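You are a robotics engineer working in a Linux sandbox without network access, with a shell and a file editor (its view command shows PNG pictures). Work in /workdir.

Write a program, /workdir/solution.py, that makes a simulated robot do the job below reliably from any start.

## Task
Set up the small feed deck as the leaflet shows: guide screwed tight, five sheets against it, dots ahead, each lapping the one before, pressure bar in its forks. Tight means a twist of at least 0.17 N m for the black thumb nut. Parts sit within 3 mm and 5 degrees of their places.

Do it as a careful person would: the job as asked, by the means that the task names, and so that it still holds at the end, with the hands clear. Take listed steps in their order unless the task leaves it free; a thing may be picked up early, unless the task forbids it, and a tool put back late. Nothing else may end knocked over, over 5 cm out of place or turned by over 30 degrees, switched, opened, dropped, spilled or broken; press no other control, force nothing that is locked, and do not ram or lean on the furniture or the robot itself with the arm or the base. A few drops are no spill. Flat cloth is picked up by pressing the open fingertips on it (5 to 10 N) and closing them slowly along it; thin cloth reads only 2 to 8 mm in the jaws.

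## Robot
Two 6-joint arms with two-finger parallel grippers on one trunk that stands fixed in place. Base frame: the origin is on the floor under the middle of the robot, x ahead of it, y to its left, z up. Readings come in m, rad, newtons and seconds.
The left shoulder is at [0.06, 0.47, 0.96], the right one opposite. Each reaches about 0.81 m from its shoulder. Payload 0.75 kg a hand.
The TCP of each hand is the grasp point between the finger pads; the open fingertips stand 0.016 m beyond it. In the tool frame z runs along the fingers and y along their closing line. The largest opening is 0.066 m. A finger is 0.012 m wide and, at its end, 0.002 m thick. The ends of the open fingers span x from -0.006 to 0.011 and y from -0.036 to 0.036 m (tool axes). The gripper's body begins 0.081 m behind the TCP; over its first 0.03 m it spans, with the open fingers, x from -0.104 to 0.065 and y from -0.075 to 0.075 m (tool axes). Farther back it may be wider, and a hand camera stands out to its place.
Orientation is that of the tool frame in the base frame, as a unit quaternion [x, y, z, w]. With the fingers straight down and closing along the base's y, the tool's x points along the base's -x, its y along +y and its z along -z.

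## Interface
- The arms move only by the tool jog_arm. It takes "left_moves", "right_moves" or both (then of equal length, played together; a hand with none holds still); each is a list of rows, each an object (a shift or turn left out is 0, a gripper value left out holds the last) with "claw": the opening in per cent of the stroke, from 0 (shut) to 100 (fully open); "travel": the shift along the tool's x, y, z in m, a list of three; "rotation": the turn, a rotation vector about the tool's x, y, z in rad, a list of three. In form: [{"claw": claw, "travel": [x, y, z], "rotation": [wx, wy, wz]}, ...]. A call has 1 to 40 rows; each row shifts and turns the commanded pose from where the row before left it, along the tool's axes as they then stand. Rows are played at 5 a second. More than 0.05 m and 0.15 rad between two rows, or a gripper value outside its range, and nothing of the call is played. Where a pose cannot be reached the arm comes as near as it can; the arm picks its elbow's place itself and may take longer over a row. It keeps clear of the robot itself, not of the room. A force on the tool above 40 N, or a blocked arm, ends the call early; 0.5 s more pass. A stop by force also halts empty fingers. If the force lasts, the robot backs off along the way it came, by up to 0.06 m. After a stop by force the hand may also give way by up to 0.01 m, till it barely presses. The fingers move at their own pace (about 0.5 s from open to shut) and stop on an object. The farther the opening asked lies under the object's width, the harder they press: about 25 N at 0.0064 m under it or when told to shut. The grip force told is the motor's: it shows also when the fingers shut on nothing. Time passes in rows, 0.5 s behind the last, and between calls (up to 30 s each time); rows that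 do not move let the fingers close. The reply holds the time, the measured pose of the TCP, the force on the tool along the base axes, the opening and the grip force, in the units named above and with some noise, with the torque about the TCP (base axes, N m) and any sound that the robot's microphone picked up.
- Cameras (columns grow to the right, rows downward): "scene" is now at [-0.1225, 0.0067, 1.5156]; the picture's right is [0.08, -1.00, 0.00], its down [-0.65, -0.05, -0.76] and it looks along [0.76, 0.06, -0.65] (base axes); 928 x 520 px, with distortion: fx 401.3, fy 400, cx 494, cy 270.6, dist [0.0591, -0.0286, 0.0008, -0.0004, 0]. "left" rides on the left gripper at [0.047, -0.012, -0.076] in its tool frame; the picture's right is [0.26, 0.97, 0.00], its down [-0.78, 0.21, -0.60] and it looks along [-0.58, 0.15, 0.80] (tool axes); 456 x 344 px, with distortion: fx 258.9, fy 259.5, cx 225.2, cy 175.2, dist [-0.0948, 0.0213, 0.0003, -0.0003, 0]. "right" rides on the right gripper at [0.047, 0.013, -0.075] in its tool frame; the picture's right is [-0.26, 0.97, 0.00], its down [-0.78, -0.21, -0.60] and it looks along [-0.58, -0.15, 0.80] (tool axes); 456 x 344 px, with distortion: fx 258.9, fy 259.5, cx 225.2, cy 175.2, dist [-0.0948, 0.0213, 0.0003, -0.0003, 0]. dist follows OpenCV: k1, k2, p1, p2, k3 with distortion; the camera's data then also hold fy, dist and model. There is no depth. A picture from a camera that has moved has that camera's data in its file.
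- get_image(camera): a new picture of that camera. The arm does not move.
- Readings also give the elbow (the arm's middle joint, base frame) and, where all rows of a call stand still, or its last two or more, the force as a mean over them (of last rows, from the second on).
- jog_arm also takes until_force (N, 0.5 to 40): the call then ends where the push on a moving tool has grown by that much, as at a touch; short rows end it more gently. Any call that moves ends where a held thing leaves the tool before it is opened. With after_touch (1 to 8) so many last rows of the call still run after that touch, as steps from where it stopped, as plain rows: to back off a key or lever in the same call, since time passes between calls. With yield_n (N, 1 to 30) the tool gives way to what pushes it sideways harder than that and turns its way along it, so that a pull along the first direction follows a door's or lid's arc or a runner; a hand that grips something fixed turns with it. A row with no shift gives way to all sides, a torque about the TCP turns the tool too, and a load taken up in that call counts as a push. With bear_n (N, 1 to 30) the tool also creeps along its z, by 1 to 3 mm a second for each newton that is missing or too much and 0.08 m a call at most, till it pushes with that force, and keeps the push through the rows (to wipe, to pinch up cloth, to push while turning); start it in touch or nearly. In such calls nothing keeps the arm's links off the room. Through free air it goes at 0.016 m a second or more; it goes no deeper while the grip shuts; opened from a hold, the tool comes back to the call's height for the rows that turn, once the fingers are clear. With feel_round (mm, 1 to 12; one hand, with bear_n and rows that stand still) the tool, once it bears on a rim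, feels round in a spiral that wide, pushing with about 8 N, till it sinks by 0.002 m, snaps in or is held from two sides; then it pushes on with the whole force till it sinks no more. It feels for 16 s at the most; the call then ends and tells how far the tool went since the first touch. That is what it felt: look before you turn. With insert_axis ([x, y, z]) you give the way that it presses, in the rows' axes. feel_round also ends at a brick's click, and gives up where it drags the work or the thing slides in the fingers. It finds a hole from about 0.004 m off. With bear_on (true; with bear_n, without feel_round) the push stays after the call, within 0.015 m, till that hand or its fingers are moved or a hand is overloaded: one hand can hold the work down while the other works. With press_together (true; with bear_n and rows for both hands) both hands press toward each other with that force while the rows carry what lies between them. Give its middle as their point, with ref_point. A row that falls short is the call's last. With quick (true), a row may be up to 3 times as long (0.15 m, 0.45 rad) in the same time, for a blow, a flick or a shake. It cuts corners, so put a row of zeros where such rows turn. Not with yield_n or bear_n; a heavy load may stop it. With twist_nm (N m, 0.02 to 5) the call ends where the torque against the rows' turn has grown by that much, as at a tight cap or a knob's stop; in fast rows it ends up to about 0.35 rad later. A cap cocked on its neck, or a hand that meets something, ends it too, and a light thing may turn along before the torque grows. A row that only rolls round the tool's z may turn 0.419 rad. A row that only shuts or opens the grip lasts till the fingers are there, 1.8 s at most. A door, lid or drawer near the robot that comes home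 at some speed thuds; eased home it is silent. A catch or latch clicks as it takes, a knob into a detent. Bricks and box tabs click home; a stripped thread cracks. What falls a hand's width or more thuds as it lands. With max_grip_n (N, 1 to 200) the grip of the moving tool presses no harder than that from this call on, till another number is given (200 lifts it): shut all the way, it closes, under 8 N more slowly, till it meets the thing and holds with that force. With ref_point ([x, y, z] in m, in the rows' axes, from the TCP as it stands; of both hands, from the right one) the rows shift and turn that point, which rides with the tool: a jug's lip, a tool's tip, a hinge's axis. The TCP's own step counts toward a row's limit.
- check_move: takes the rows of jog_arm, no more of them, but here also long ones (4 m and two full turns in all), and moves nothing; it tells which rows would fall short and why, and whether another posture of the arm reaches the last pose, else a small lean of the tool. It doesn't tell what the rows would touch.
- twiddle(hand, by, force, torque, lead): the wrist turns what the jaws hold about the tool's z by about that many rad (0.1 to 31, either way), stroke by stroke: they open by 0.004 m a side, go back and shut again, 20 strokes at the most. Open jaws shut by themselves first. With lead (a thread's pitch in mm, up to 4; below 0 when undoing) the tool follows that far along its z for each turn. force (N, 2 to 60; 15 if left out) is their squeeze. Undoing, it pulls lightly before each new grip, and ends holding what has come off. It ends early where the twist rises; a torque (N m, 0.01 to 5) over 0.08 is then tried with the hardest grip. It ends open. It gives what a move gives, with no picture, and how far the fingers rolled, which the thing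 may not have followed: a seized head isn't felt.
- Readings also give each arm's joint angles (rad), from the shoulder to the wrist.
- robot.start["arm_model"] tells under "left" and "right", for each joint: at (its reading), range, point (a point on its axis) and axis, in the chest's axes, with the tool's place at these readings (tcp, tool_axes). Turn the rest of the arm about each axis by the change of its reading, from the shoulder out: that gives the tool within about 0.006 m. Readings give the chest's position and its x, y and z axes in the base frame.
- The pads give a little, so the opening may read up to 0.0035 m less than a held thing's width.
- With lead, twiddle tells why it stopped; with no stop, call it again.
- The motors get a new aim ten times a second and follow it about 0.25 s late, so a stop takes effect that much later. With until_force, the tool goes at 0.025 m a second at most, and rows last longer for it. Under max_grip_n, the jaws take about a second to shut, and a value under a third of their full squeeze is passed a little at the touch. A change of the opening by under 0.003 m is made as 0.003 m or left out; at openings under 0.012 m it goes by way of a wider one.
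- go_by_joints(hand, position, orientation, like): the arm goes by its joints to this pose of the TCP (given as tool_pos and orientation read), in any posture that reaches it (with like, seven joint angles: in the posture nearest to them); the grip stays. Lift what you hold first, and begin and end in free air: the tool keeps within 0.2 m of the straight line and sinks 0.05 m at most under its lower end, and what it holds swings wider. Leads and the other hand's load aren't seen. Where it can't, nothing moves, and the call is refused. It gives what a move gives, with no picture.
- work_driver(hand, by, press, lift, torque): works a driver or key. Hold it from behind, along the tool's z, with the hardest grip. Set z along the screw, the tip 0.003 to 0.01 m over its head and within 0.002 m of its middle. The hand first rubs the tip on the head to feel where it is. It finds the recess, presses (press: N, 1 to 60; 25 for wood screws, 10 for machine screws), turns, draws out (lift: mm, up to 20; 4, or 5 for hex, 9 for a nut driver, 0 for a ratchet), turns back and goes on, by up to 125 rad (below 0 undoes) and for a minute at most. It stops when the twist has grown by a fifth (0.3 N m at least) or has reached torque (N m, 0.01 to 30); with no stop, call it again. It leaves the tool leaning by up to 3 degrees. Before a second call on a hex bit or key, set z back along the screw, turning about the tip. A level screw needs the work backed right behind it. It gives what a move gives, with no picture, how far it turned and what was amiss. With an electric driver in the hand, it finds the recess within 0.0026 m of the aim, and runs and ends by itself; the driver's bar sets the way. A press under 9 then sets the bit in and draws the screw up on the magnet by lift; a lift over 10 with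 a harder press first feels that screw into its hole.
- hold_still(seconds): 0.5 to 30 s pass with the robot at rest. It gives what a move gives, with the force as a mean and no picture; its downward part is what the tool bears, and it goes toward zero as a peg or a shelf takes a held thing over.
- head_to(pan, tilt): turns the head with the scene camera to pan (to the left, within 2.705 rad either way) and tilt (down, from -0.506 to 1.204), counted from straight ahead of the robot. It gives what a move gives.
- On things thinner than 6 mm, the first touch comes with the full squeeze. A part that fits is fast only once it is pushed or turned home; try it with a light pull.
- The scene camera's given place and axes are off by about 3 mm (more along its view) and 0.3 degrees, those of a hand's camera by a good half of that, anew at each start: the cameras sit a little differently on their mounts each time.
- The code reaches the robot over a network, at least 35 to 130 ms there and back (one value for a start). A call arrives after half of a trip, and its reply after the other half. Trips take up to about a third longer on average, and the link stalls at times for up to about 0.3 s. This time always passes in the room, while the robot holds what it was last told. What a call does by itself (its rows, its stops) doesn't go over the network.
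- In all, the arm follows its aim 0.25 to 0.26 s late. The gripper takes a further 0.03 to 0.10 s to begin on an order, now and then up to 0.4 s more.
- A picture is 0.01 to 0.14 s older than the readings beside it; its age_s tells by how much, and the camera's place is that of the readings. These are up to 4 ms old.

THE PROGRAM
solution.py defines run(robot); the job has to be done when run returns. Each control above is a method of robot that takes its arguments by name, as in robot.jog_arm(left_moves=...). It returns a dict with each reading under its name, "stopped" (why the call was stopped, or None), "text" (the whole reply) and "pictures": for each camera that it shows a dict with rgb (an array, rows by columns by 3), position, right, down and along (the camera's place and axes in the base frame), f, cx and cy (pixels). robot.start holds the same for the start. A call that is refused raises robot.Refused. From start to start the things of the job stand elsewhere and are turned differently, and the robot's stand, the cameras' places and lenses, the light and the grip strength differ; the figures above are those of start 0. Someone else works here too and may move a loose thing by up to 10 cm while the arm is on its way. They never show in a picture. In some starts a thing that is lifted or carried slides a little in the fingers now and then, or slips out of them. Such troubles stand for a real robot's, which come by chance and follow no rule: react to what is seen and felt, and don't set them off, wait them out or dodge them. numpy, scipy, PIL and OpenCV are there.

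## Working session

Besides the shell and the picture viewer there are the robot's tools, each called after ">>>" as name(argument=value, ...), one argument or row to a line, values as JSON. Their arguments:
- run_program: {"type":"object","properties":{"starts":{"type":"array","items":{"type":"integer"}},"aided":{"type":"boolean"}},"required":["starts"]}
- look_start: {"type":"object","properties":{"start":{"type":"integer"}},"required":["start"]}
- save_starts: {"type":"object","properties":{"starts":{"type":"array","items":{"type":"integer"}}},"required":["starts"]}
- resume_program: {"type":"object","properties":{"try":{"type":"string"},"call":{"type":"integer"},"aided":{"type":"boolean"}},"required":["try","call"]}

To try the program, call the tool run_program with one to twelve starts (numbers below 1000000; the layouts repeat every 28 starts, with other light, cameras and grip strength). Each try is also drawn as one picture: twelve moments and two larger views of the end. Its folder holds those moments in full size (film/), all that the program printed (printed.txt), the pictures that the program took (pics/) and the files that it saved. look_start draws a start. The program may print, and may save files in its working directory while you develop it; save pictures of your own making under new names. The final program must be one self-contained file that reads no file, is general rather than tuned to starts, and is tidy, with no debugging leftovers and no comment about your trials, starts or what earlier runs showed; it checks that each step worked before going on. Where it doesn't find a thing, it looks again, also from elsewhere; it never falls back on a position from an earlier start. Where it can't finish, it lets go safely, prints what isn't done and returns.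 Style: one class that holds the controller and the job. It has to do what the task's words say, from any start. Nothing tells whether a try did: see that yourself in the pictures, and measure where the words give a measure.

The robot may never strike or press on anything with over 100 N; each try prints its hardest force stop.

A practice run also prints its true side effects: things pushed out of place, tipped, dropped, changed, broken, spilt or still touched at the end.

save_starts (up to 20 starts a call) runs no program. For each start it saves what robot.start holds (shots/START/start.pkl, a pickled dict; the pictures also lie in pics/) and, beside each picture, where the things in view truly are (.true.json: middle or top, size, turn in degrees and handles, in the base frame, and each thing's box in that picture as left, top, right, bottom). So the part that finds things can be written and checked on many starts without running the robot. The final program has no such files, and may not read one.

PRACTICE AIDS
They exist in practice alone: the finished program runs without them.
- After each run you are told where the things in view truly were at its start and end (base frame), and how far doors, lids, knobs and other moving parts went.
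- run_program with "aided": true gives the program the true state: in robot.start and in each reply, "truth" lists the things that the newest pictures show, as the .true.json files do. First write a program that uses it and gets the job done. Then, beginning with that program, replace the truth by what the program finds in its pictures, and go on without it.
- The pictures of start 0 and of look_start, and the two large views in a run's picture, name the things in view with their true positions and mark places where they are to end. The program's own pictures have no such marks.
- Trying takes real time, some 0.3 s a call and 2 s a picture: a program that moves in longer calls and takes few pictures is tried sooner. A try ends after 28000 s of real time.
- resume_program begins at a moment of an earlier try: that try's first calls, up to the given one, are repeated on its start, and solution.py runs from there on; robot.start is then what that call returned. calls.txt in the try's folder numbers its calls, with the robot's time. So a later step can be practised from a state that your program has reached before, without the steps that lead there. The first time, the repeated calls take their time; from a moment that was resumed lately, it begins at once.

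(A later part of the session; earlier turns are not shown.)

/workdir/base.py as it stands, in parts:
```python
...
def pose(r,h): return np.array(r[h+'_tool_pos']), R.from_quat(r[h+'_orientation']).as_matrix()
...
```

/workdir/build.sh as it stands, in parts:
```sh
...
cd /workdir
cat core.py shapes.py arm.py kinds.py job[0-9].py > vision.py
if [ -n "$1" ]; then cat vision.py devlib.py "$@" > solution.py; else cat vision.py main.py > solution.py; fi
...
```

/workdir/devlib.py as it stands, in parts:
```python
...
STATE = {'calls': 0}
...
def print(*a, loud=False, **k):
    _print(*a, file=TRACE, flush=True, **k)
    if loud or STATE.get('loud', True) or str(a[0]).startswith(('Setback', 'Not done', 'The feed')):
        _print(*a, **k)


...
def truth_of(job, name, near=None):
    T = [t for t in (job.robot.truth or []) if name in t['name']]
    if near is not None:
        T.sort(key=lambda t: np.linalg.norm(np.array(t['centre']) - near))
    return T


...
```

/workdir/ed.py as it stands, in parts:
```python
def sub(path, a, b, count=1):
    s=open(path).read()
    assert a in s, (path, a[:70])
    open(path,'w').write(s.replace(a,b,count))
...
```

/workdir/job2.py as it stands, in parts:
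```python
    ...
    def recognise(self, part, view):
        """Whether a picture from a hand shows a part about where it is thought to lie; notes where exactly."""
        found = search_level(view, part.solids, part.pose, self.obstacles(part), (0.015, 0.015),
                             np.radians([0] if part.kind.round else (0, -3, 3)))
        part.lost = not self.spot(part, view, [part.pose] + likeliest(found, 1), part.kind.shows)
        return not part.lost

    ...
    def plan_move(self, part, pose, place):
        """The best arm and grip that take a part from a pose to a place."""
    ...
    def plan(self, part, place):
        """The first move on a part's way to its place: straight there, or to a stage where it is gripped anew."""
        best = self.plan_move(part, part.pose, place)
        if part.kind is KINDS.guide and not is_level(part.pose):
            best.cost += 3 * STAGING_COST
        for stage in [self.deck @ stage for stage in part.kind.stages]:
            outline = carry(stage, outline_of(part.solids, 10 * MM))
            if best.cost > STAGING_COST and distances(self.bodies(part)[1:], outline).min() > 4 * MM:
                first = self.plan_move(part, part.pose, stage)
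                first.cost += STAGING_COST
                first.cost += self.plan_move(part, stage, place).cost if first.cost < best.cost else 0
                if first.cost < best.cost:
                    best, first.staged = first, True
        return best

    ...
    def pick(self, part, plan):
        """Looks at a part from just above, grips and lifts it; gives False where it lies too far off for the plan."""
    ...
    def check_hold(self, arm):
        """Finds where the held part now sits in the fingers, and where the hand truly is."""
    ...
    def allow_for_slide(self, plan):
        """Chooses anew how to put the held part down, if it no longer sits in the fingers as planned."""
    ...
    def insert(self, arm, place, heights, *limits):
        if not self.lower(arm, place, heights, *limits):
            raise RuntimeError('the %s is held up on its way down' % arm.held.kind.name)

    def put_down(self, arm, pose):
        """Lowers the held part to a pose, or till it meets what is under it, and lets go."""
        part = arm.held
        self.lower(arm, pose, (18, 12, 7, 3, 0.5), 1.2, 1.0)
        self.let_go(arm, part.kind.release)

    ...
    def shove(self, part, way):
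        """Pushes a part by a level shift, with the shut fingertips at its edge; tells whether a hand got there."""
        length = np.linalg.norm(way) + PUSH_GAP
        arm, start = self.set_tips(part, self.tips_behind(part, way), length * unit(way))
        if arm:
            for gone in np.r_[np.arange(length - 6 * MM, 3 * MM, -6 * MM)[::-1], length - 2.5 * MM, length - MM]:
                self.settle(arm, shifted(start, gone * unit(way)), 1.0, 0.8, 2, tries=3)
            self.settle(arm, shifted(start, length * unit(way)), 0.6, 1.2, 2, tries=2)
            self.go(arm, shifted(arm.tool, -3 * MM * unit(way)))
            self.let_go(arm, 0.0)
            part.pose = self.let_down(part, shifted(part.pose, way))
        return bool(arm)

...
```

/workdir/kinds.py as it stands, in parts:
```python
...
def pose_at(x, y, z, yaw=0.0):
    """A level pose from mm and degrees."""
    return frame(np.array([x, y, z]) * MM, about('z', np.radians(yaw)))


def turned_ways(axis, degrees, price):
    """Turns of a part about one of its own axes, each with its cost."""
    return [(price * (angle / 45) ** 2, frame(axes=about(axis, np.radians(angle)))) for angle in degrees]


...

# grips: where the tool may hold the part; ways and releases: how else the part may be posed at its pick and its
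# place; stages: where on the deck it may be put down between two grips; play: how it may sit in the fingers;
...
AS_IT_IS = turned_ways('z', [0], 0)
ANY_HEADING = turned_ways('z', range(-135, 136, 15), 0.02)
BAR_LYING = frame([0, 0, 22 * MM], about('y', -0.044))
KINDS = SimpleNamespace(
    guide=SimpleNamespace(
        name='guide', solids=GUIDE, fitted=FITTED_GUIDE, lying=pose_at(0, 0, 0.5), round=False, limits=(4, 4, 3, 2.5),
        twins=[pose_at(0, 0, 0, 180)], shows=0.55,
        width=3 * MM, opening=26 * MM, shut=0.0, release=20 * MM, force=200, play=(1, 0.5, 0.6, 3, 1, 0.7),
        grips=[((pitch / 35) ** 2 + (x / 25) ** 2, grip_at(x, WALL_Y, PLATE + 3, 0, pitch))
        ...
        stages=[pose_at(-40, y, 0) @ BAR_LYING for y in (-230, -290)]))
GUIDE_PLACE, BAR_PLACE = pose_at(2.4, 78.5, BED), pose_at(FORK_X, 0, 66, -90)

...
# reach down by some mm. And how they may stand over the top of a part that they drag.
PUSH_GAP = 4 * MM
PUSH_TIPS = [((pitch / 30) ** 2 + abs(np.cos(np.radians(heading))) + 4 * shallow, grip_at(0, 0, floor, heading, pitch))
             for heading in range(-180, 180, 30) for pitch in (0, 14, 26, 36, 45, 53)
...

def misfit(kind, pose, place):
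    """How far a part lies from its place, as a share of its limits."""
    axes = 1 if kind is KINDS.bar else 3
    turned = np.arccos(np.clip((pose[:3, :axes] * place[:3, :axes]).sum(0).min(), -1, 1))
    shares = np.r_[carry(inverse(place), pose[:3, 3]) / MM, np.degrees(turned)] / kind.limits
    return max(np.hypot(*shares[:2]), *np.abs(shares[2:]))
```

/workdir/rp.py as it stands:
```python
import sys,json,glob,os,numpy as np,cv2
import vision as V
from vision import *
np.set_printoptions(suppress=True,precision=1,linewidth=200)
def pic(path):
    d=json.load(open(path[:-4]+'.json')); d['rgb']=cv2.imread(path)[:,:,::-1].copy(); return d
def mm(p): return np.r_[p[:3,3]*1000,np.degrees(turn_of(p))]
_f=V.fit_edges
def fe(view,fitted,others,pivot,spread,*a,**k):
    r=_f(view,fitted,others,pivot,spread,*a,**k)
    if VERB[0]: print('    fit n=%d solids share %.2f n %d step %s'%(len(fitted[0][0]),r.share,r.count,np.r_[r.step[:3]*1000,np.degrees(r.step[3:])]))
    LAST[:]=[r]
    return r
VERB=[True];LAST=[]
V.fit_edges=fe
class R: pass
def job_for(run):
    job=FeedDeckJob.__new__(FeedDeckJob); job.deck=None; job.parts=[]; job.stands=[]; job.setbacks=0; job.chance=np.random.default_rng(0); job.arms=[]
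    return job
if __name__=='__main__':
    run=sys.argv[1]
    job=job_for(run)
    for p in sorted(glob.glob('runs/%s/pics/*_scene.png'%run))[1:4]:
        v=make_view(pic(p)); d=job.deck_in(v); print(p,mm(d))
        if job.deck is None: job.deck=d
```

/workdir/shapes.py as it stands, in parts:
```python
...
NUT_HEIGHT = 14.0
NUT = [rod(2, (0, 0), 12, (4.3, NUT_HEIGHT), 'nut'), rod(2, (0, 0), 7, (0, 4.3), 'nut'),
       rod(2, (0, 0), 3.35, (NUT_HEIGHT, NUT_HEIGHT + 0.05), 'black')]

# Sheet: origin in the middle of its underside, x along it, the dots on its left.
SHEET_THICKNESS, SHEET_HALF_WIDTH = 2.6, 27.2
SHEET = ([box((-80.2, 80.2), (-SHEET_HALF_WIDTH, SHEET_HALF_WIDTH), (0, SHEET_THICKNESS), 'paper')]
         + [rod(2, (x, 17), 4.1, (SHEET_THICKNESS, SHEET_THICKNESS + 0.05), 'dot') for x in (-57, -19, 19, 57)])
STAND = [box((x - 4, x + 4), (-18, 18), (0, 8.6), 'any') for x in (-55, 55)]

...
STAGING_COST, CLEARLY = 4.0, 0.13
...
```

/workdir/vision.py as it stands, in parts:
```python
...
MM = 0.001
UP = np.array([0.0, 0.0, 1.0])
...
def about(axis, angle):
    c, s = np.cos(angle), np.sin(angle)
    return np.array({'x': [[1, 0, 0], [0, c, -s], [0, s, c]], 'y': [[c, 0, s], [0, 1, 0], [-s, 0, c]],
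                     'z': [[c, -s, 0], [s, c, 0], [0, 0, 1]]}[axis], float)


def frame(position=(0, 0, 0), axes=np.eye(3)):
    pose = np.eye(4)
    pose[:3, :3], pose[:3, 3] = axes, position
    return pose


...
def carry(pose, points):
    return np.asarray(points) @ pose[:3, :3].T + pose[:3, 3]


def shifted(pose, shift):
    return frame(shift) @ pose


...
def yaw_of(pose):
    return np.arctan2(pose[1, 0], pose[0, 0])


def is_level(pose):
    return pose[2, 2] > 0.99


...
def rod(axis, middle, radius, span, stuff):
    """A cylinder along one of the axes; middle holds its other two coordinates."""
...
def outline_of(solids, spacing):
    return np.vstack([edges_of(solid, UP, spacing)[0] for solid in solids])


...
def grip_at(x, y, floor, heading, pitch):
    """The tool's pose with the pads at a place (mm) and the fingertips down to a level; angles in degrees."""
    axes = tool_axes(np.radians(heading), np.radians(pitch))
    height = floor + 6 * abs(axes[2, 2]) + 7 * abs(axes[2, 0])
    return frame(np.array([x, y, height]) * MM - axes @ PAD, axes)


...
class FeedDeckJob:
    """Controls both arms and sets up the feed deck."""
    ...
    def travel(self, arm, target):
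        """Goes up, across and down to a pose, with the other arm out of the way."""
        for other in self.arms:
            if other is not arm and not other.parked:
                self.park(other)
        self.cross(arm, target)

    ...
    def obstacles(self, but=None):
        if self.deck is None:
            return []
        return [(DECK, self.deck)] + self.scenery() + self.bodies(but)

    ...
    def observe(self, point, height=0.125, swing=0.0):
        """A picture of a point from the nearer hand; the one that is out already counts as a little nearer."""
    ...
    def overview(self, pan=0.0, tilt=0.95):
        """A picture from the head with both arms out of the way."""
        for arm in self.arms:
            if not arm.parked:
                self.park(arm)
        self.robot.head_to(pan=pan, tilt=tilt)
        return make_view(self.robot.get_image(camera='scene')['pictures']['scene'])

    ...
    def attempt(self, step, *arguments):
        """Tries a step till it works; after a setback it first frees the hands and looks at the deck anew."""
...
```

```bash
cd /workdir && grep -v "steer\|held " runs/073_start163/trace.txt | cut -c1-170 | sed -n 1,90p
```

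```text
seen [ 97.1 -31.5  41.3   0.3  -0.3 -87.7] [array([-0.,  0.,  0.]), array([0., 0., 0.])]
  [76-79] travel 
      pic 0 right fit DECK share 0.92 n 205 step [-1.   0.3 -0.   0.1 -0.  -0. ]
  [81-82] settle True [ 0.74 -0.47 -0.58 -0.04  0.02  0.27]
  [83-84] settle True [-0.25 -1.01  0.59 -0.03 -0.11  0.29]
  [84-87] settle True [-1.    0.36 -0.68  0.17 -0.34  0.45]
  [87-90] settle False [ 0.48 -1.88 -0.17 -0.31 -0.11 -0.03]
  [90-92] settle False [ 1.24  0.1   1.74  0.16 -0.11 -0.51]
  [93-95] let_go 
  [76-95] shove True sheet [ 97.13 -28.6   41.1    0.     0.   -87.68] err [ -1.2  -1.5  -0.4   0.    0.  -88.  -87.6]
  shove [-0.   2.9] True [ 96. -31.  42. -88.   0.] -> [ 96. -30.  42. -88.   0.]
  [95-96] travel 
      pic 1 right fit DECK share 0.94 n 714 step [ 0.4 -0.   0.3  0.   0.  -0. ]
      pic 1 right fit SHEET share 0.83 n 363 step [ 0.  -1.9  0.2  0.1 -1.   0.2]
      pic 1 right fit SHEET share 0.83 n 363 step [ 0.1  1.1  0.1  0.3 -1.  -2.6]
      pic 1 right fit SHEET share 0.83 n 363 step [-0.2 -0.   0.2  0.  -0.4  0. ]
  [97-97] recognise True sheet [ 97.14 -30.45  41.28   0.35  -0.3  -87.43] err [ -1.2   0.3  -0.6   0.    0.4 -88.  -87.4]
  [97-98] travel 
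      pic 2 right fit DECK share 0.84 n 443 step [-0.4  0.  -0.1 -0.  -0.  -0. ]
  [100-101] settle True [ 0.52  1.4   0.09  0.12 -0.09  0.31]
  [102-106] settle True [ 0.03 -0.48  0.05 -0.35  0.05  0.1 ]
  [106-109] settle True [-0.57  0.51  0.07  0.3  -0.15  0.12]
  [109-110] settle True [ 0.63 -0.69  0.79  0.34 -0.63 -0.01]
  [110-112] settle False [ 1.62 -0.41  0.9   0.43 -0.58 -0.48]
  [113-115] let_go 
  [97-115] shove True sheet [100.3  -30.45  41.1    0.     0.   -87.43] err [ -4.3   0.3  -0.4   0.    0.  -88.  -87.4]
  shove [3.2 0. ] True [ 96. -30.  42. -88.   0.] -> [ 96. -30.  42. -88.   0.]
  [115-116] travel 
      pic 3 right fit DECK share 0.93 n 702 step [ 0.1 -0.   0.1  0.   0.   0. ]
      pic 3 right fit SHEET share 0.83 n 364 step [-2.8  0.2  0.1  0.1 -0.8 -0.1]
      pic 3 right fit SHEET share 0.83 n 364 step [ 0.1  0.1  0.3  0.  -0.7 -0.2]
      pic 3 right fit SHEET share 0.83 n 364 step [-0.1 -0.   0.2  0.  -0.4 -0. ]
  [117-117] recognise True sheet [ 97.49 -30.25  41.28   0.31  -0.26 -87.58] err [ -1.5   0.1  -0.6   0.    0.4 -88.  -87.5]
  [117-118] travel 
      pic 4 right fit DECK share 0.88 n 453 step [-0.2 -0.   0.  -0.  -0.  -0. ]
  [120-122] settle True [-0.76  0.06 -1.98 -0.11  0.08  0.16]
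  [123-125] settle True [ 0.55 -0.41 -0.59  0.27 -0.16 -0.11]
  [125-126] settle True [-0.18 -0.52 -0.07  0.57 -0.46 -0.06]
  [126-129] settle False [-0.4  -0.51  1.71  0.09  0.16 -0.27]
  [129-131] settle False [-1.51  0.21 -1.39  0.32  0.25 -0.36]
  [132-134] let_go 
  [117-134] shove True sheet [100.3  -30.25  41.1    0.     0.   -87.58] err [ -4.3   0.1  -0.4   0.    0.  -88.  -87.5]
  shove [2.8 0. ] True [ 96. -30.  42. -88.   0.] -> [ 96. -30.  42. -88.   0.]
  [134-135] travel 
      pic 5 right fit DECK share 0.93 n 699 step [ 0.4 -0.2  0.3  0.   0.  -0. ]
      pic 5 right fit SHEET share 0.83 n 363 step [-2.7 -0.1  0.1  0.2 -0.8  0.2]
      pic 5 right fit SHEET share 0.83 n 363 step [ 0.1 -0.1  0.2  0.1 -0.7  0.1]
      pic 5 right fit SHEET share 0.83 n 363 step [-0.2  0.   0.2  0.1 -0.3 -0.1]
  [136-136] recognise True sheet [ 97.49 -30.28  41.28   0.33  -0.22 -87.56] err [ -1.5   0.2  -0.6   0.    0.4 -88.  -87.5]
  [136-137] travel 
      pic 6 right fit DECK share 0.84 n 437 step [-0.3 -0.1 -0.3 -0.1 -0.  -0. ]
  [139-141] settle True [ 0.05  0.43 -2.19 -0.16  0.07 -0.09]
  [142-144] settle True [-0.44 -0.15 -0.44 -0.05  0.11 -0.04]
  [144-147] settle True [-0.87  0.23 -0.92  0.21 -0.28 -0.27]
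  [147-150] settle True [-0.08 -0.7  -0.73  0.14 -0.22 -0.02]
  [150-152] settle True [-0.19 -0.41 -0.43  0.14 -0.22 -0.03]
  [153-155] let_go 
  [136-155] shove True sheet [100.3  -30.28  41.1    0.     0.   -87.56] err [ -3.3   0.2  -0.4   0.    0.  -88.  -87.5]
  shove [2.8 0. ] True [ 96. -30.  42. -88.   0.] -> [ 97. -30.  42. -88.   0.]
  [155-156] travel 
      pic 7 right fit DECK share 0.94 n 705 step [ 0.2 -0.   0.1  0.   0.   0. ]
      pic 7 right fit SHEET share 0.83 n 364 step [-2.6  0.   0.2  0.2 -0.7  0. ]
      pic 7 right fit SHEET share 0.83 n 364 step [ 0.3 -0.   0.3  0.1 -0.7 -0. ]
      pic 7 right fit SHEET share 0.83 n 364 step [-0.2 -0.   0.2  0.1 -0.3 -0. ]
  [157-157] recognise True sheet [ 97.73 -30.2   41.28   0.31  -0.23 -87.56] err [ -0.8   0.1  -0.6   0.    0.4 -88.  -87.5]
  [76-157] nudge True sheet [ 97.73 -30.2   41.28   0.31  -0.23 -87.56] err [ -0.8   0.1  -0.6   0.    0.4 -88.  -87.5]
True
seen [ 97.7 -30.2  41.3   0.3  -0.2 -87.6]
  [157-157] shove False sheet [ 97.73 -30.2   41.28   0.31  -0.23 -87.56] err [ -0.8   0.1  -0.6   0.    0.4 -88.  -87.5]
  shove [-12.  -0.] False [ 97. -30.  42. -88.   0.] -> [ 97. -30.  42. -88.   0.]
  [157-158] travel 
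      pic 8 right fit DECK share 0.93 n 697 step [ 0.1 -0.1  0.1  0.   0.   0. ]
      pic 8 right fit SHEET share 0.83 n 364 step [-0.1 -0.1  0.2 -0.1 -0.4 -0.1]
      pic 8 right fit SHEET share 0.83 n 364 step [-0.1 -0.1  0.2 -0.1 -0.4 -0.1]
      pic 8 right fit SHEET share 0.83 n 364 step [-0.2 -0.1  0.2  0.  -0.4  0.1]
  [159-159] recognise True sheet [ 97.83 -30.22  41.29   0.31  -0.28 -87.57] err [ -0.9   0.1  -0.6   0.    0.4 -88.  -87.5]
seen [ 97.8 -30.2  41.3   0.3  -0.3 -87.6]
  [159-159] shove False sheet [ 97.83 -30.22  41.29   0.31  -0.28 -87.57] err [ -0.9   0.1  -0.6   0.    0.4 -88.  -87.5]
  shove [ 0. -6.] False [ 97. -30.  42. -88.   0.] -> [ 97. -30.  42. -88.   0.]
  [159-160] travel 
      pic 9 right fit DECK share 0.94 n 698 step [ 0.1  0.1 -0.   0.   0.   0. ]
      pic 9 right fit SHEET share 0.83 n 363 step [-0.2  0.   0.  -0.  -0.5 -0.1]
      pic 9 right fit SHEET share 0.83 n 363 step [-0.2  0.   0.  -0.  -0.5 -0.1]
      pic 9 right fit SHEET share 0.83 n 363 step [-0.1 -0.1  0.2  0.  -0.4  0.1]
  [161-161] recognise True sheet [ 97.74 -30.16  41.28   0.31  -0.3  -87.59] err [ -0.8   0.   -0.6   0.    0.4 -88.  -87.5]
seen [ 97.7 -30.2  41.3   0.3  -0.3 -87.6]
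  [161-162] travel 
      pic 10 right fit DECK share 0.85 n 445 step [-0.3 -0.1  0.1 -0.1 -0.  -0.1]
  [164-164] settle True [-0.68 -0.42 -0.32 -0.01 -0.03  0.44]
  [165-172] settle True [ 0.09  0.79 -0.32  0.04 -0.13  0.33]
```

```bash
cd /workdir && cat mont.py; cat rp2.py; cat r169.py; ls runs/068_start160/pics | sed -n '1,200p' | grep png | tr '\n' ' '; cat runs/068_start160/printed.txt
```

```text
import sys,cv2,numpy as np,glob
run=sys.argv[1]; cols=int(sys.argv[2]); ims=[]
for a in sys.argv[3:]:
    crop=None
    if ':' in a: a,c=a.split(':'); crop=[int(x) for x in c.split(',')]
    f=glob.glob('runs/%s/pics/%s_*.png'%(run,a.zfill(3)))[0]
    im=cv2.imread(f)
    if crop: im=im[crop[1]:crop[3],crop[0]:crop[2]]
    im=cv2.resize(im,(456,344),interpolation=cv2.INTER_CUBIC)
    cv2.putText(im,f.split('/')[-1][:-4],(4,16),0,0.5,(0,255,255),1); ims.append(im)
while len(ims)%cols: ims.append(np.zeros_like(ims[0]))
cv2.imwrite('v/m.png',np.vstack([np.hstack(ims[i:i+cols]) for i in range(0,len(ims),cols)]))
from rp import *
import pickle
def survey(run, upto=4):
    P='runs/%s/pics/'%run
    job=job_for(run)
    scenes=sorted(glob.glob(P+'*_scene.png'))
    VERB[0]=False
    head=make_view(pic(scenes[1])); job.deck=job.deck_in(head)
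    for kind, count in ((KINDS.sheet, 5), (KINDS.bar, 1), (KINDS.guide, 1), (KINDS.nut, 2)):
        for _ in range(count):
            part = SimpleNamespace(kind=kind, solids=kind.solids, pose=None, home=None, goal=None, task=None,
                                   lost=True, elusive=False, placed=False, landmark=False, turns=0.0, trail=np.zeros(2), decoys=[], bad_grips=[], slides=[])
            job.parts.append(part)
            job.spot(part, head, job.scan(part, head, job.deck[:3, 3], WHOLE_BOARD, (0, -4, 4)), kind.shows + CLEARLY)
    job.stands = [(STAND, frame([*part.pose[:2, 3], job.ground()], job.deck[:3, :3])) for part in job.parts if part.kind is KINDS.sheet and not part.lost]
    VERB[0]=True
    return job
def mount_of(name):
    s=-1 if name=='left' else 1
    ax=np.array([[-0.26*s,0.97,0],[-0.78,-0.21*s,-0.60],[-0.58,-0.15*s,0.80]]).T
    return frame([0.047,0.013 if s>0 else -0.012,-0.075 if s>0 else -0.076],Rotation.from_matrix(ax).as_matrix())
def new_arm(name,side,mount):
    read=frame([0.3,0,1],DOWN)
    return SimpleNamespace(name=name, side=side, read=read, aim=read, tool=read, given_mount=mount, mount=mount,width=0.066,
                parked=False, aim_known=False, held=None, grip=None, grip_width=None, origin=None,
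                lead=np.zeros(6), error=np.zeros(len(ERROR_SIZES)), doubt=np.diag(ERROR_SIZES ** 2))
def see(job,arm,path):
    view=make_view(pic(path))
    job.note(arm, view.pose @ inverse(arm.given_mount)); view.pose=arm.tool@arm.mount; hide_fingers(view,arm.mount,arm.width)
    ok=job.locate_hand(arm,view)
    print(path[-14:],ok,'tool-read',mm(arm.tool)[:3]-mm(arm.read)[:3],'base',arm.error[6:9]*1000)
    return view
if __name__=='__main__':
    run=sys.argv[1]
    job=survey(run)
    for p in job.parts: print(p.kind.name,mm(inverse(job.deck)@p.pose) if not p.lost else None)
    ck=pickle.load(open('runs/064_start146/ck_1.pkl','rb'))[1]
    arm=new_arm('right',1,ck['arms'][1].given_mount); job.arms=[arm]
    files=sorted(glob.glob('runs/%s/pics/*_right.png'%run))[1:]
    arm.mount=mount_from_fingers([make_view(pic(f)) for f in files[:4]],arm.given_mount)
    for f in files[:11]: see(job,arm,f)
from rp2 import *
run='068_start169'; P='runs/%s/pics/'%run
def mid_job(run):
    job=survey(run); VERB[0]=False
    job.arms=[]
    for name,side in (('left',-1),('right',1)):
        files=sorted(glob.glob('runs/%s/pics/*_%s.png'%(run,name)))[1:]
        arm=new_arm(name,side,mount_of(name)); job.arms.append(arm)
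        shots=[make_view(pic(f)) for f in files[:4]]
        arm.mount=mount_from_fingers(shots,arm.given_mount)
        for view in shots:
            job.note(arm, view.pose @ inverse(arm.given_mount)); view.pose=arm.tool@arm.mount; hide_fingers(view,arm.mount,arm.width); job.locate_hand(arm,view)
    k=lambda n:[p for p in job.parts if p.kind.name==n]
    for p,s in zip(k('nut'),STUDS): p.pose,p.landmark,p.lost=job.on_thread(s,THREAD),True,False
    g=k('guide')[0]; g.pose,g.solids=job.deck@GUIDE_PLACE,FITTED_GUIDE
    return job,k
if __name__=='__main__':
    job,k=mid_job(run)
    s=min(k('sheet'),key=lambda p:np.linalg.norm(p.pose[:2,3]-[0.6,0.254]))
    s.goal=job.sheet_place(0); s.pose=shifted(s.goal,0.01*UP); s.lost=True
    head=make_view(pic(P+'465_scene.png'))
    job.overview=lambda *a:head
    seq=iter(['467_left','469_left'])
    def observe(point,height=0.125,swing=0.0):
        f=next(seq); print('observe',f,(point*1000),height,swing); VERB[0]=False
        v=see(job,job.arms[0],P+f+'.png'); VERB[0]=True; return v
    job.observe=observe
    VERB[0]=True
    _sp=job.spot
    def spot(part,view,guesses,least):
        for g in guesses: print('  guess',mm(inverse(job.deck)@g))
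        r=_sp(part,view,guesses,least); print(' spot',r,mm(inverse(job.deck)@part.pose)); return r
    job.spot=spot
    job.search(s); print(mm(inverse(job.deck)@s.pose), job.on_deck(s))
000_left.png 000_right.png 000_scene.png 010_scene.png 014_left.png 017_left.png 021_left.png 024_left.png 030_right.png 033_right.png 037_right.png 040_right.png 043_right.png 045_right.png 047_right.png 055_right.png 082_right.png 085_right.png 088_right.png 090_right.png 096_right.png 098_right.png 113_right.png 117_left.png 206_left.png 209_right.png 212_right.png 214_right.png 223_scene.png 225_scene.png 227_right.png 229_right.png 232_right.png 234_right.png 247_scene.png 249_scene.png 251_right.png 253_right.png 256_right.png 258_right.png 263_right.png 265_right.png 276_right.png 278_right.png 280_right.png 283_scene.png 285_scene.png 287_left.png 290_left.png 292_left.png 294_left.png 296_left.png 299_scene.png 301_scene.png 303_left.png 305_left.png 307_left.png 310_left.png 312_left.png 314_left.png 316_left.png 319_scene.png 321_scene.png 323_left.png 327_right.png 329_right.png 331_right.png 333_right.png 336_left.png 338_left.png 341_right.png 344_right.png 346_right.png 348_right.png 351_scene.png 353_scene.png 355_left.png 357_left.png 359_left.png 363_right.png 365_right.png 368_left.png 370_left.png 373_right.png 375_right.png 377_right.png 383_scene.png 385_scene.png 387_right.png 389_right.png 391_right.png 393_right.png 395_right.png 398_right.png 400_right.png 403_left.png 405_left.png 408_right.png 410_right.png 412_right.png Setback: the nut slipped out of the fingers.
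Setback: the nut slipped out of the fingers.
Setback: the nut is not to be seen at its place.
Setback: the nut is not to be seen at its place.
Setback: the nut is not to be seen at its place.
Setback: the nut was not found.
Setback: the nut is not where it should be.
Setback: the nut was not between the fingers.
Setback: the nut was not between the fingers.
Setback: the right arm was stopped: stopped in row 10 (right hand): the force on the tool passed its limit at 40 N (the readings are from after the stop); the commanded pose is now the measured one.
Setback: the nut is not where it should be.
Setback: no hand can take the nut to its place.
Setback: the nut is not where it should be.
Setback: the nut is not where it should be.
Not done: the near nut on its stud, the near nut tight, sheet 1, sheet 2, sheet 3, sheet 4, sheet 5, the pressure bar in its forks, the last check of the sheets and the bar.
```

```bash
cd /workdir && python3 mont.py 068_start160 3 227 229 251 253 256 258 && cat rp.py | head -50
```

```text
import sys,json,glob,os,numpy as np,cv2
import vision as V
from vision import *
np.set_printoptions(suppress=True,precision=1,linewidth=200)
def pic(path):
    d=json.load(open(path[:-4]+'.json')); d['rgb']=cv2.imread(path)[:,:,::-1].copy(); return d
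def mm(p): return np.r_[p[:3,3]*1000,np.degrees(turn_of(p))]
_f=V.fit_edges
def fe(view,fitted,others,pivot,spread,*a,**k):
    r=_f(view,fitted,others,pivot,spread,*a,**k)
    if VERB[0]: print('    fit n=%d solids share %.2f n %d step %s'%(len(fitted[0][0]),r.share,r.count,np.r_[r.step[:3]*1000,np.degrees(r.step[3:])]))
    LAST[:]=[r]
    return r
VERB=[True];LAST=[]
V.fit_edges=fe
class R: pass
def job_for(run):
    job=FeedDeckJob.__new__(FeedDeckJob); job.deck=None; job.parts=[]; job.stands=[]; job.setbacks=0; job.chance=np.random.default_rng(0); job.arms=[]
    return job
if __name__=='__main__':
    run=sys.argv[1]
    job=job_for(run)
    for p in sorted(glob.glob('runs/%s/pics/*_scene.png'%run))[1:4]:
        v=make_view(pic(p)); d=job.deck_in(v); print(p,mm(d))
        if job.deck is None: job.deck=d
```

View /workdir/v/m.png

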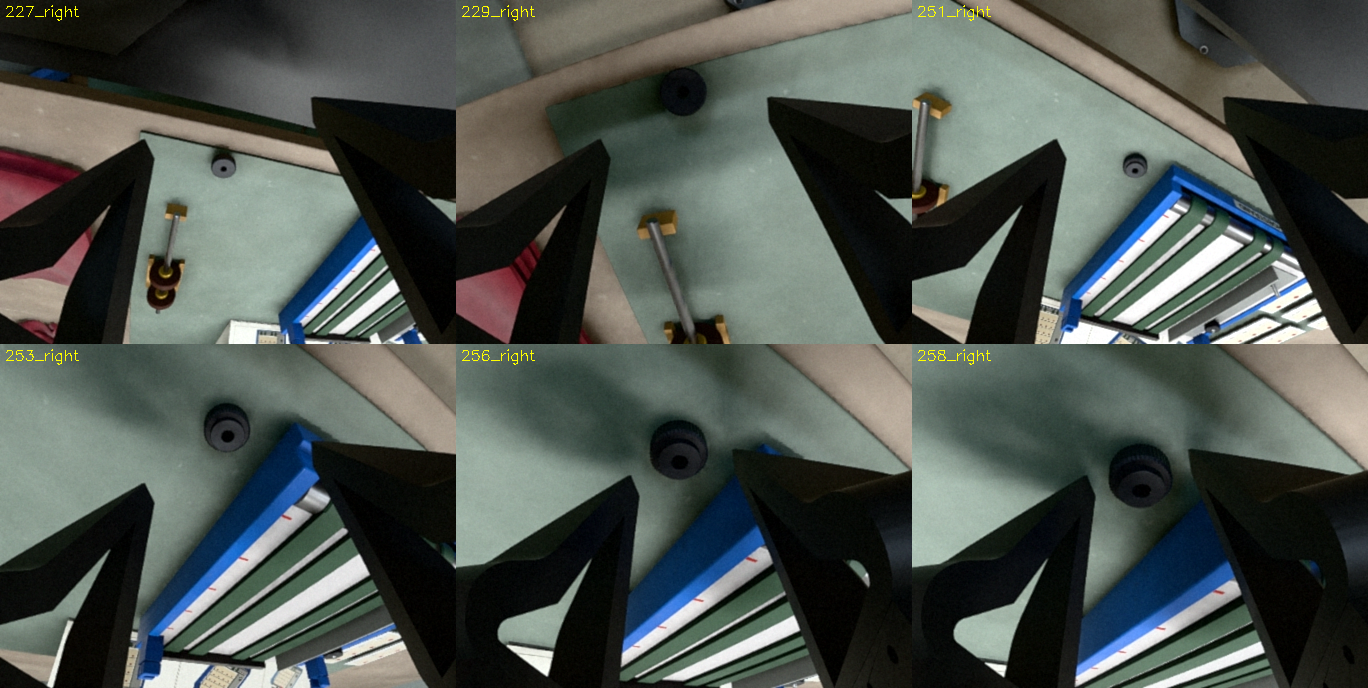

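```bash
cd /workdir && cat ed.py && cat > /tmp/p.py <<'EOF'
import sys; sys.path.insert(0,'/workdir')
from ed import *
sub('shapes.py', """NUT = [rod(2, (0, 0), 12, (4.3, NUT_HEIGHT), 'nut'), rod(2, (0, 0), 7, (0, 4.3), 'nut'),
       rod(2, (0, 0), 3.35, (NUT_HEIGHT, NUT_HEIGHT + 0.05), 'black')]
""", """NUT = [rod(2, (0, 0), 12, (4.3, NUT_HEIGHT), 'nut'), rod(2, (0, 0), 7, (0, 4.3), 'nut'),
       rod(2, (0, 0), 3.35, (NUT_HEIGHT, NUT_HEIGHT + 0.05), 'black')]

# A nut that has fallen over: onto its head, or onto its rim with the collar toward x.
UPTURNED_NUT = [rod(2, (0, 0), 12, (0, 9.7), 'nut'), rod(2, (0, 0), 9, (9.7, NUT_HEIGHT), 'nut'), NUT[2]]
TIPPED_NUT = [rod(0, (0, 12), 12, (-4.85, 4.85), 'nut'), rod(0, (0, 12), 9, (4.85, 9.15), 'nut'),
              rod(0, (0, 12), 3.35, (-4.9, 9.2), 'black')]
""")
sub('kinds.py', """# grips: where the tool""", """def tipped_ways(solids):
    \"\"\"Poses in which a fallen nut may be put down: tipped ahead by about a quarter turn, or at need as it was.\"\"\"
    ways = []
    for cost, angle in ((0, 90), (3, 78), (30, 0)):
        tipped = frame(axes=about('y', np.radians(angle)))
        outline = carry(tipped, outline_of(solids, 2 * MM))
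        lying = shifted(tipped, -np.r_[outline[:, :2].mean(0), outline[:, 2].min()])
        ways += [(cost, heading @ lying) for _, heading in ALL_ROUND]
    return ways


def fallen_nut(solids, middle, floor, **traits):
    \"\"\"The kind of a nut that has fallen over; it is stood up again by quarter turns on the board.\"\"\"
    grips = [(abs(abs(pitch) - 45) / 8, grip_at(middle, 0, floor, heading, pitch))
             for heading, pitches in ((0, (52, 46, 40, 20, 0)), (180, (-38, -32, -26, 0, 20))) for pitch in pitches]
    return SimpleNamespace(**{**vars(KINDS.nut), **traits, 'fallen': True, 'solids': solids, 'fitted': solids,
                              'grips': grips, 'releases': tipped_ways(solids),
                              'stages': [pose_at(x, y, 0.5) for x in (-110, -20, 70) for y in (-205, -260)]})


# grips: where the tool""")
sub('kinds.py', """ANY_HEADING = turned_ways('z', range(-135, 136, 15), 0.02)
""", """ANY_HEADING = turned_ways('z', range(-135, 136, 15), 0.02)
ALL_ROUND = turned_ways('z', range(-180, 180, 15), 0)
""")
sub('kinds.py', """GUIDE_PLACE, BAR_PLACE =""", """KINDS.upturned = fallen_nut(UPTURNED_NUT, 0, 1.5, ways=ALL_ROUND)
KINDS.tipped = fallen_nut(TIPPED_NUT, -2.5, 3, ways=AS_IT_IS, round=False, limits=(4, 4, 3, 6))
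GUIDE_PLACE, BAR_PLACE =""")
sub('kinds.py', """PUSH_GAP = 4 * MM
""", """PUSH_GAP, PUSH_SLACK = 4 * MM, 1.5 * MM
""")
sub('job2.py', "length = np.linalg.norm(way) + PUSH_GAP\n", "length = np.linalg.norm(way) + PUSH_GAP + PUSH_SLACK\n")
sub('job2.py', """        best = self.plan_move(part, part.pose, place)
        if part.kind is KINDS.guide and not is_level(part.pose):
            best.cost += 3 * STAGING_COST
""", """        fallen = part.kind in FALLEN_NUTS
        best = SimpleNamespace(cost=np.inf) if fallen else self.plan_move(part, part.pose, place)
        if part.kind is KINDS.guide and not is_level(part.pose):
            best.cost += 3 * STAGING_COST
""")
sub('job2.py', """                first.cost += self.plan_move(part, stage, place).cost if first.cost < best.cost else 0
""", """                first.cost += self.plan_move(part, stage, place).cost if first.cost < best.cost and not fallen else 0
""")
sub('kinds.py', "**traits, 'fallen': True, 'solids'", "**traits, 'solids'")
sub('kinds.py', """KINDS.upturned = fallen_nut(UPTURNED_NUT, 0, 1.5, ways=ALL_ROUND)
KINDS.tipped = fallen_nut(TIPPED_NUT, -2.5, 3, ways=AS_IT_IS, round=False, limits=(4, 4, 3, 6))
""", """FALLEN_NUTS = [fallen_nut(UPTURNED_NUT, 0, 1.5, ways=ALL_ROUND),
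               fallen_nut(TIPPED_NUT, -2.5, 3, ways=AS_IT_IS, round=False, limits=(4, 4, 3, 6))]
""")
EOF
python3 /tmp/p.py && ./build.sh
```

```text
def sub(path, a, b, count=1):
    s=open(path).read()
    assert a in s, (path, a[:70])
    open(path,'w').write(s.replace(a,b,count))
def span(path, start, end, new):
    """replace from start (incl.) up to end (excl.)"""
    s=open(path).read()
    i=s.index(start); j=s.index(end,i+1) if end else len(s)
    open(path,'w').write(s[:i]+new+s[j:])
1983 solution.py
```

```bash
cd /workdir && cat > /tmp/p.py <<'EOF'
import sys; sys.path.insert(0,'/workdir')
from ed import *
sub('job2.py', "fallen = part.kind in FALLEN_NUTS", "fallen = is_fallen(part.kind)")
sub('kinds.py', """def misfit(kind""", """def is_fallen(kind):
    return kind is not getattr(KINDS, kind.name)


def misfit(kind""")
EOF
python3 /tmp/p.py; cat > e36.py <<'EOF'


MIRROR = [rod(0, (0, 12), 12, (-4.85, 4.85), 'nut'), rod(0, (0, 12), 9, (-9.15, -4.85), 'nut'), rod(0, (0, 12), 3.35, (-9.2, 4.9), 'black')]
KX = fallen_nut(NUT, 0, 3.5, ways=ALL_ROUND)
KY = fallen_nut(MIRROR, -5.85, 3, ways=AS_IT_IS, round=False, limits=(4, 4, 3, 6))
for K in (KX, KY):
    K.releases = [r for r in K.releases if r[0] < 1]
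SHOTS = []


def shoot(job, nut, label):
    rng = np.random.default_rng()
    for height, swing in ((0.16, 0), (0.125, 0), (0.125, 0.5), (0.125, -0.5), (0.08, 0), (0.08, 0.9), (0.08, -0.9)):
        view = job.observe(nut.pose[:3, 3] + np.r_[rng.normal(size=2) * 0.004, 0], height, swing)
        view.blurred = {}
        T = truth_of(job, 'nut', nut.pose[:3, 3])[0]
        SHOTS.append(dict(label=label, view=view, height=height, deck=job.deck, pose=nut.pose, truth=T, obstacles=job.obstacles(nut)))
    view = job.overview()
    SHOTS.append(dict(label=label, view=view, height=1, deck=job.deck, pose=nut.pose, truth=T, obstacles=job.obstacles(nut)))
    print(label, (1000 * (T['centre'] - nut.pose[:3, 3])).round(1), T['yaw'], T['tilt'], 'thought yaw %.0f' % np.degrees(yaw_of(nut.pose)), loud=True)
    pickle.dump(SHOTS, open('shots.pkl', 'wb'))


def quarter(job, nut, kind, after, flip=False):
    nut.kind, nut.solids = kind, kind.solids
    for _ in range(3):
        plan = job.plan(nut, None)
        if plan.cost == np.inf:
            raise RuntimeError('no plan')
        if job.pick(nut, plan):
            break
    job.travel(plan.arm, shifted(plan.end @ plan.arm.grip, 0.032 * UP))
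    job.check_hold(plan.arm)
    job.allow_for_slide(plan)
    job.put_down(plan.arm, plan.end)
    heading = np.arctan2(plan.end[0, 1], -plan.end[1, 1]) + np.pi
    print('  cost %.1f turn %.0f' % (plan.cost, np.degrees(np.arccos(plan.end[2, 2]))), plan.arm.name, loud=True)
    nut.pose = frame(plan.place[:3, 3], about('z', heading + np.pi * flip))
    nut.kind, nut.solids = after, after.solids
    return np.degrees(np.arccos(plan.end[2, 2])) > 45


def dev_run(robot):
    job = FeedDeckJob(robot)
    STATE['job'] = job
    job.attempt(job.survey)
    nut = next(p for p in job.parts if p.kind is KINDS.nut and not p.lost)
    job.recognise(nut, job.observe(nut.pose[:3, 3]))
    shoot(job, nut, 'up')
    quarter(job, nut, KX, FALLEN_NUTS[1], True)
    shoot(job, nut, 'side')
    job.recognise(nut, job.observe(nut.pose[:3, 3]))
    nut.pose = nut.pose @ pose_at(0, 0, 0, 180)
    quarter(job, nut, KY, FALLEN_NUTS[0])
    shoot(job, nut, 'down')
    job.recognise(nut, job.observe(nut.pose[:3, 3]))
    quarter(job, nut, FALLEN_NUTS[0], FALLEN_NUTS[1])
    shoot(job, nut, 'side')
    job.recognise(nut, job.observe(nut.pose[:3, 3]))
    quarter(job, nut, FALLEN_NUTS[1], KINDS.nut)
    shoot(job, nut, 'up')
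EOF
./build.sh full.py e31.py e36.py
```

```text
2386 solution.py
```

>>> run_program(
  starts=[12,15,3,21],
  aided=true,
)

```text
start 12: the program ran to its end; ended at 182 s after 92 calls; force stops 0; side effects: none; picture: runs/074_start12/film.png
truly, at the start (base frame, m): small feed deck middle [0.575, -0.1, 0.774], turned -89.0 degrees; aluminium guide middle [0.572, -0.295, 0.746], turned -89.0 degrees; small tag sheet middle [0.509, 0.089, 0.746], turned 3.0 degrees; small tag sheet middle [0.508, 0.173, 0.746], turned 0.0 degrees; small tag sheet middle [0.507, 0.257, 0.746], turned 2.0 degrees; small tag sheet middle [0.688, 0.149, 0.746], turned -1.0 degrees; small tag sheet middle [0.687, 0.233, 0.746], turned 2.0 degrees; pressure bar middle [0.604, -0.449, 0.758], turned 1.0 degrees; black thumb nut middle [0.426, -0.425, 0.743], turned -171.0 degrees; black thumb nut middle [0.556, -0.396, 0.743], turned -51.0 degrees
truly, at the end (base frame, m): small feed deck middle [0.575, -0.1, 0.774], turned -89.0 degrees; aluminium guide middle [0.572, -0.295, 0.746], turned -89.0 degrees; small tag sheet middle [0.509, 0.089, 0.746], turned 3.0 degrees; small tag sheet middle [0.508, 0.173, 0.746], turned 0.0 degrees; small tag sheet middle [0.507, 0.257, 0.746], turned 2.0 degrees; small tag sheet middle [0.688, 0.149, 0.746], turned -1.0 degrees; small tag sheet middle [0.687, 0.233, 0.746], turned 2.0 degrees; pressure bar middle [0.604, -0.449, 0.758], turned 1.0 degrees; black thumb nut middle [0.468, -0.363, 0.749], turned -1.0 degrees; black thumb nut middle [0.556, -0.396, 0.743], turned -51.0 degrees; folded red t-shirt middle [0.532, -0.626, 0.761], turned -89.0 degrees; folded red t-shirt middle [0.531, -0.634, 0.74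], turned -91.0 degrees; feed deck board middle [0.68, -0.099, 0.742], turned -89.0 degrees
up [ 7.7 -2.9  8.6] -171.0 0 thought yaw 1
  cost 4.6 turn 90 right
side [ 8.5 -4.  14. ] -1.0 90 thought yaw 91
Traceback (most recent call last):
  File "solution.py", line 2129, in run
    dev_run(spy)
    ~~~~~~~^^^^^
  File "solution.py", line 2379, in dev_run
    quarter(job, nut, KY, FALLEN_NUTS[0])
    ~~~~~~~^^^^^^^^^^^^^^^^^^^^^^^^^^^^^^
  File "solution.py", line 2354, in quarter
    raise RuntimeError('no plan')
RuntimeError: no plan

calls 92 pictures 31 cpu 46 t 181

start 15: the program ran to its end; ended at 189 s after 94 calls; force stops 0; side effects: none; picture: runs/074_start15/film.png
truly, at the start (base frame, m): small feed deck middle [0.377, 0.05, 0.774], turned -90.0 degrees; aluminium guide middle [0.372, -0.145, 0.746], turned -90.0 degrees; small tag sheet middle [0.312, 0.24, 0.746], turned 2.0 degrees; small tag sheet middle [0.312, 0.324, 0.746], turned -1.0 degrees; small tag sheet middle [0.312, 0.408, 0.746], turned 1.0 degrees; small tag sheet middle [0.492, 0.298, 0.746], turned -2.0 degrees; small tag sheet middle [0.492, 0.382, 0.746], turned 1.0 degrees; pressure bar middle [0.402, -0.299, 0.758], turned 0.0 degrees; black thumb nut middle [0.455, -0.213, 0.743], turned -162.0 degrees; black thumb nut middle [0.213, -0.151, 0.743], turned 168.0 degrees; feed deck board middle [0.482, 0.05, 0.742], turned -90.0 degrees; feed deck leaflet middle [0.658, 0.05, 0.869], turned -90.0 degrees
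truly, at the end (base frame, m): small feed deck middle [0.377, 0.05, 0.774], turned -90.0 degrees; aluminium guide middle [0.372, -0.145, 0.746], turned -90.0 degrees; small tag sheet middle [0.312, 0.24, 0.746], turned 2.0 degrees; small tag sheet middle [0.312, 0.324, 0.746], turned -1.0 degrees; small tag sheet middle [0.312, 0.408, 0.746], turned 1.0 degrees; small tag sheet middle [0.492, 0.298, 0.746], turned -2.0 degrees; small tag sheet middle [0.492, 0.382, 0.746], turned 1.0 degrees; pressure bar middle [0.402, -0.299, 0.758], turned 0.0 degrees; black thumb nut middle [0.357, -0.209, 0.749], turned 0.0 degrees; black thumb nut middle [0.213, -0.151, 0.743], turned 168.0 degrees; folded red t-shirt middle [0.381, -0.476, 0.761], turned -89.0 degrees; folded red t-shirt middle [0.38, -0.483, 0.74], turned -91.0 degrees; feed deck board middle [0.482, 0.05, 0.742], turned -90.0 degrees
up [ 1.9  1.7 10.4] -162.0 0 thought yaw 0
  cost 4.5 turn 90 right
side [ 0.9  2.8 15.9] 0.0 90 thought yaw 90
Traceback (most recent call last):
  File "solution.py", line 2129, in run
    dev_run(spy)
    ~~~~~~~^^^^^
  File "solution.py", line 2379, in dev_run
    quarter(job, nut, KY, FALLEN_NUTS[0])
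    ~~~~~~~^^^^^^^^^^^^^^^^^^^^^^^^^^^^^^
  File "solution.py", line 2354, in quarter
    raise RuntimeError('no plan')
RuntimeError: no plan

calls 94 pictures 31 cpu 47 t 188

start 3: the program ran to its end; ended at 171 s after 92 calls; force stops 0; side effects: none; picture: runs/074_start3/film.png
truly, at the start (base frame, m): small feed deck middle [0.527, -0.15, 0.774], turned -90.0 degrees; aluminium guide middle [0.522, -0.345, 0.746], turned -90.0 degrees; small tag sheet middle [0.462, 0.04, 0.746], turned 2.0 degrees; small tag sheet middle [0.462, 0.124, 0.746], turned -1.0 degrees; small tag sheet middle [0.462, 0.208, 0.746], turned 1.0 degrees; small tag sheet middle [0.642, 0.098, 0.746], turned -2.0 degrees; small tag sheet middle [0.642, 0.182, 0.746], turned 1.0 degrees; pressure bar middle [0.552, -0.499, 0.758], turned 0.0 degrees; black thumb nut middle [0.604, -0.41, 0.743], turned 167.0 degrees; black thumb nut middle [0.645, -0.42, 0.743], turned 179.0 degrees; feed deck board middle [0.632, -0.15, 0.742], turned -90.0 degrees
truly, at the end (base frame, m): small feed deck middle [0.527, -0.15, 0.774], turned -90.0 degrees; aluminium guide middle [0.522, -0.345, 0.746], turned -90.0 degrees; small tag sheet middle [0.462, 0.04, 0.746], turned 2.0 degrees; small tag sheet middle [0.462, 0.124, 0.746], turned -1.0 degrees; small tag sheet middle [0.462, 0.208, 0.746], turned 1.0 degrees; small tag sheet middle [0.642, 0.098, 0.746], turned -2.0 degrees; small tag sheet middle [0.642, 0.182, 0.746], turned 1.0 degrees; pressure bar middle [0.552, -0.499, 0.758], turned 0.0 degrees; black thumb nut middle [0.418, -0.411, 0.749], turned 0.0 degrees; black thumb nut middle [0.645, -0.42, 0.743], turned 179.0 degrees; folded red t-shirt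 middle [0.531, -0.675, 0.761], turned -89.0 degrees; folded red t-shirt middle [0.53, -0.683, 0.74], turned -91.0 degrees; feed deck board middle [0.632, -0.15, 0.742], turned -90.0 degrees
up [-1.1 -1.4 11. ] 167.0 0 thought yaw 0
  cost 4.5 turn 90 right
side [ 0.5 -2.8 16.5] 0.0 90 thought yaw 90
Traceback (most recent call last):
  File "solution.py", line 2129, in run
    dev_run(spy)
    ~~~~~~~^^^^^
  File "solution.py", line 2379, in dev_run
    quarter(job, nut, KY, FALLEN_NUTS[0])
    ~~~~~~~^^^^^^^^^^^^^^^^^^^^^^^^^^^^^^
  File "solution.py", line 2354, in quarter
    raise RuntimeError('no plan')
RuntimeError: no plan

calls 92 pictures 31 cpu 48 t 171

start 21: the program ran to its end; ended at 177 s after 92 calls; force stops 0; side effects: none; picture: runs/074_start21/film.png
truly, at the start (base frame, m): small feed deck middle [0.482, 0.057, 0.774], turned -91.0 degrees; aluminium guide middle [0.473, -0.138, 0.746], turned -91.0 degrees; small tag sheet middle [0.42, 0.248, 0.746], turned 1.0 degrees; small tag sheet middle [0.421, 0.332, 0.746], turned -2.0 degrees; small tag sheet middle [0.423, 0.416, 0.746], turned 0.0 degrees; small tag sheet middle [0.601, 0.303, 0.746], turned -3.0 degrees; small tag sheet middle [0.602, 0.387, 0.746], turned 0.0 degrees; pressure bar middle [0.501, -0.292, 0.758], turned -1.0 degrees; black thumb nut middle [0.638, -0.233, 0.743], turned -155.0 degrees; black thumb nut middle [0.379, -0.228, 0.743], turned -43.0 degrees; feed deck board middle [0.587, 0.055, 0.742], turned -91.0 degrees; feed deck leaflet middle [0.762, 0.053, 0.869], turned -91.0 degrees
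truly, at the end (base frame, m): small feed deck middle [0.482, 0.057, 0.774], turned -91.0 degrees; aluminium guide middle [0.473, -0.138, 0.746], turned -91.0 degrees; small tag sheet middle [0.42, 0.248, 0.746], turned 1.0 degrees; small tag sheet middle [0.421, 0.332, 0.746], turned -2.0 degrees; small tag sheet middle [0.423, 0.416, 0.746], turned 0.0 degrees; small tag sheet middle [0.601, 0.303, 0.746], turned -3.0 degrees; small tag sheet middle [0.602, 0.387, 0.746], turned 0.0 degrees; pressure bar middle [0.501, -0.292, 0.758], turned -1.0 degrees; black thumb nut middle [0.638, -0.233, 0.743], turned -155.0 degrees; black thumb nut middle [0.369, -0.205, 0.748], turned 89.0 degrees; folded red t-shirt middle [0.481, -0.475, 0.761], turned -89.0 degrees; folded red t-shirt middle [0.48, -0.483, 0.74], turned -91.0 degrees
up [ 1.1 -7.   9.1] -43.0 0 thought yaw -1
  cost 4.6 turn 90 right
side [  3.  -11.2  13.6] 89.0 90 thought yaw -1
Traceback (most recent call last):
  File "solution.py", line 2129, in run
    dev_run(spy)
    ~~~~~~~^^^^^
  File "solution.py", line 2379, in dev_run
    quarter(job, nut, KY, FALLEN_NUTS[0])
    ~~~~~~~^^^^^^^^^^^^^^^^^^^^^^^^^^^^^^
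  File "solution.py", line 2354, in quarter
    raise RuntimeError('no plan')
RuntimeError: no plan

calls 92 pictures 31 cpu 56 t 177
```

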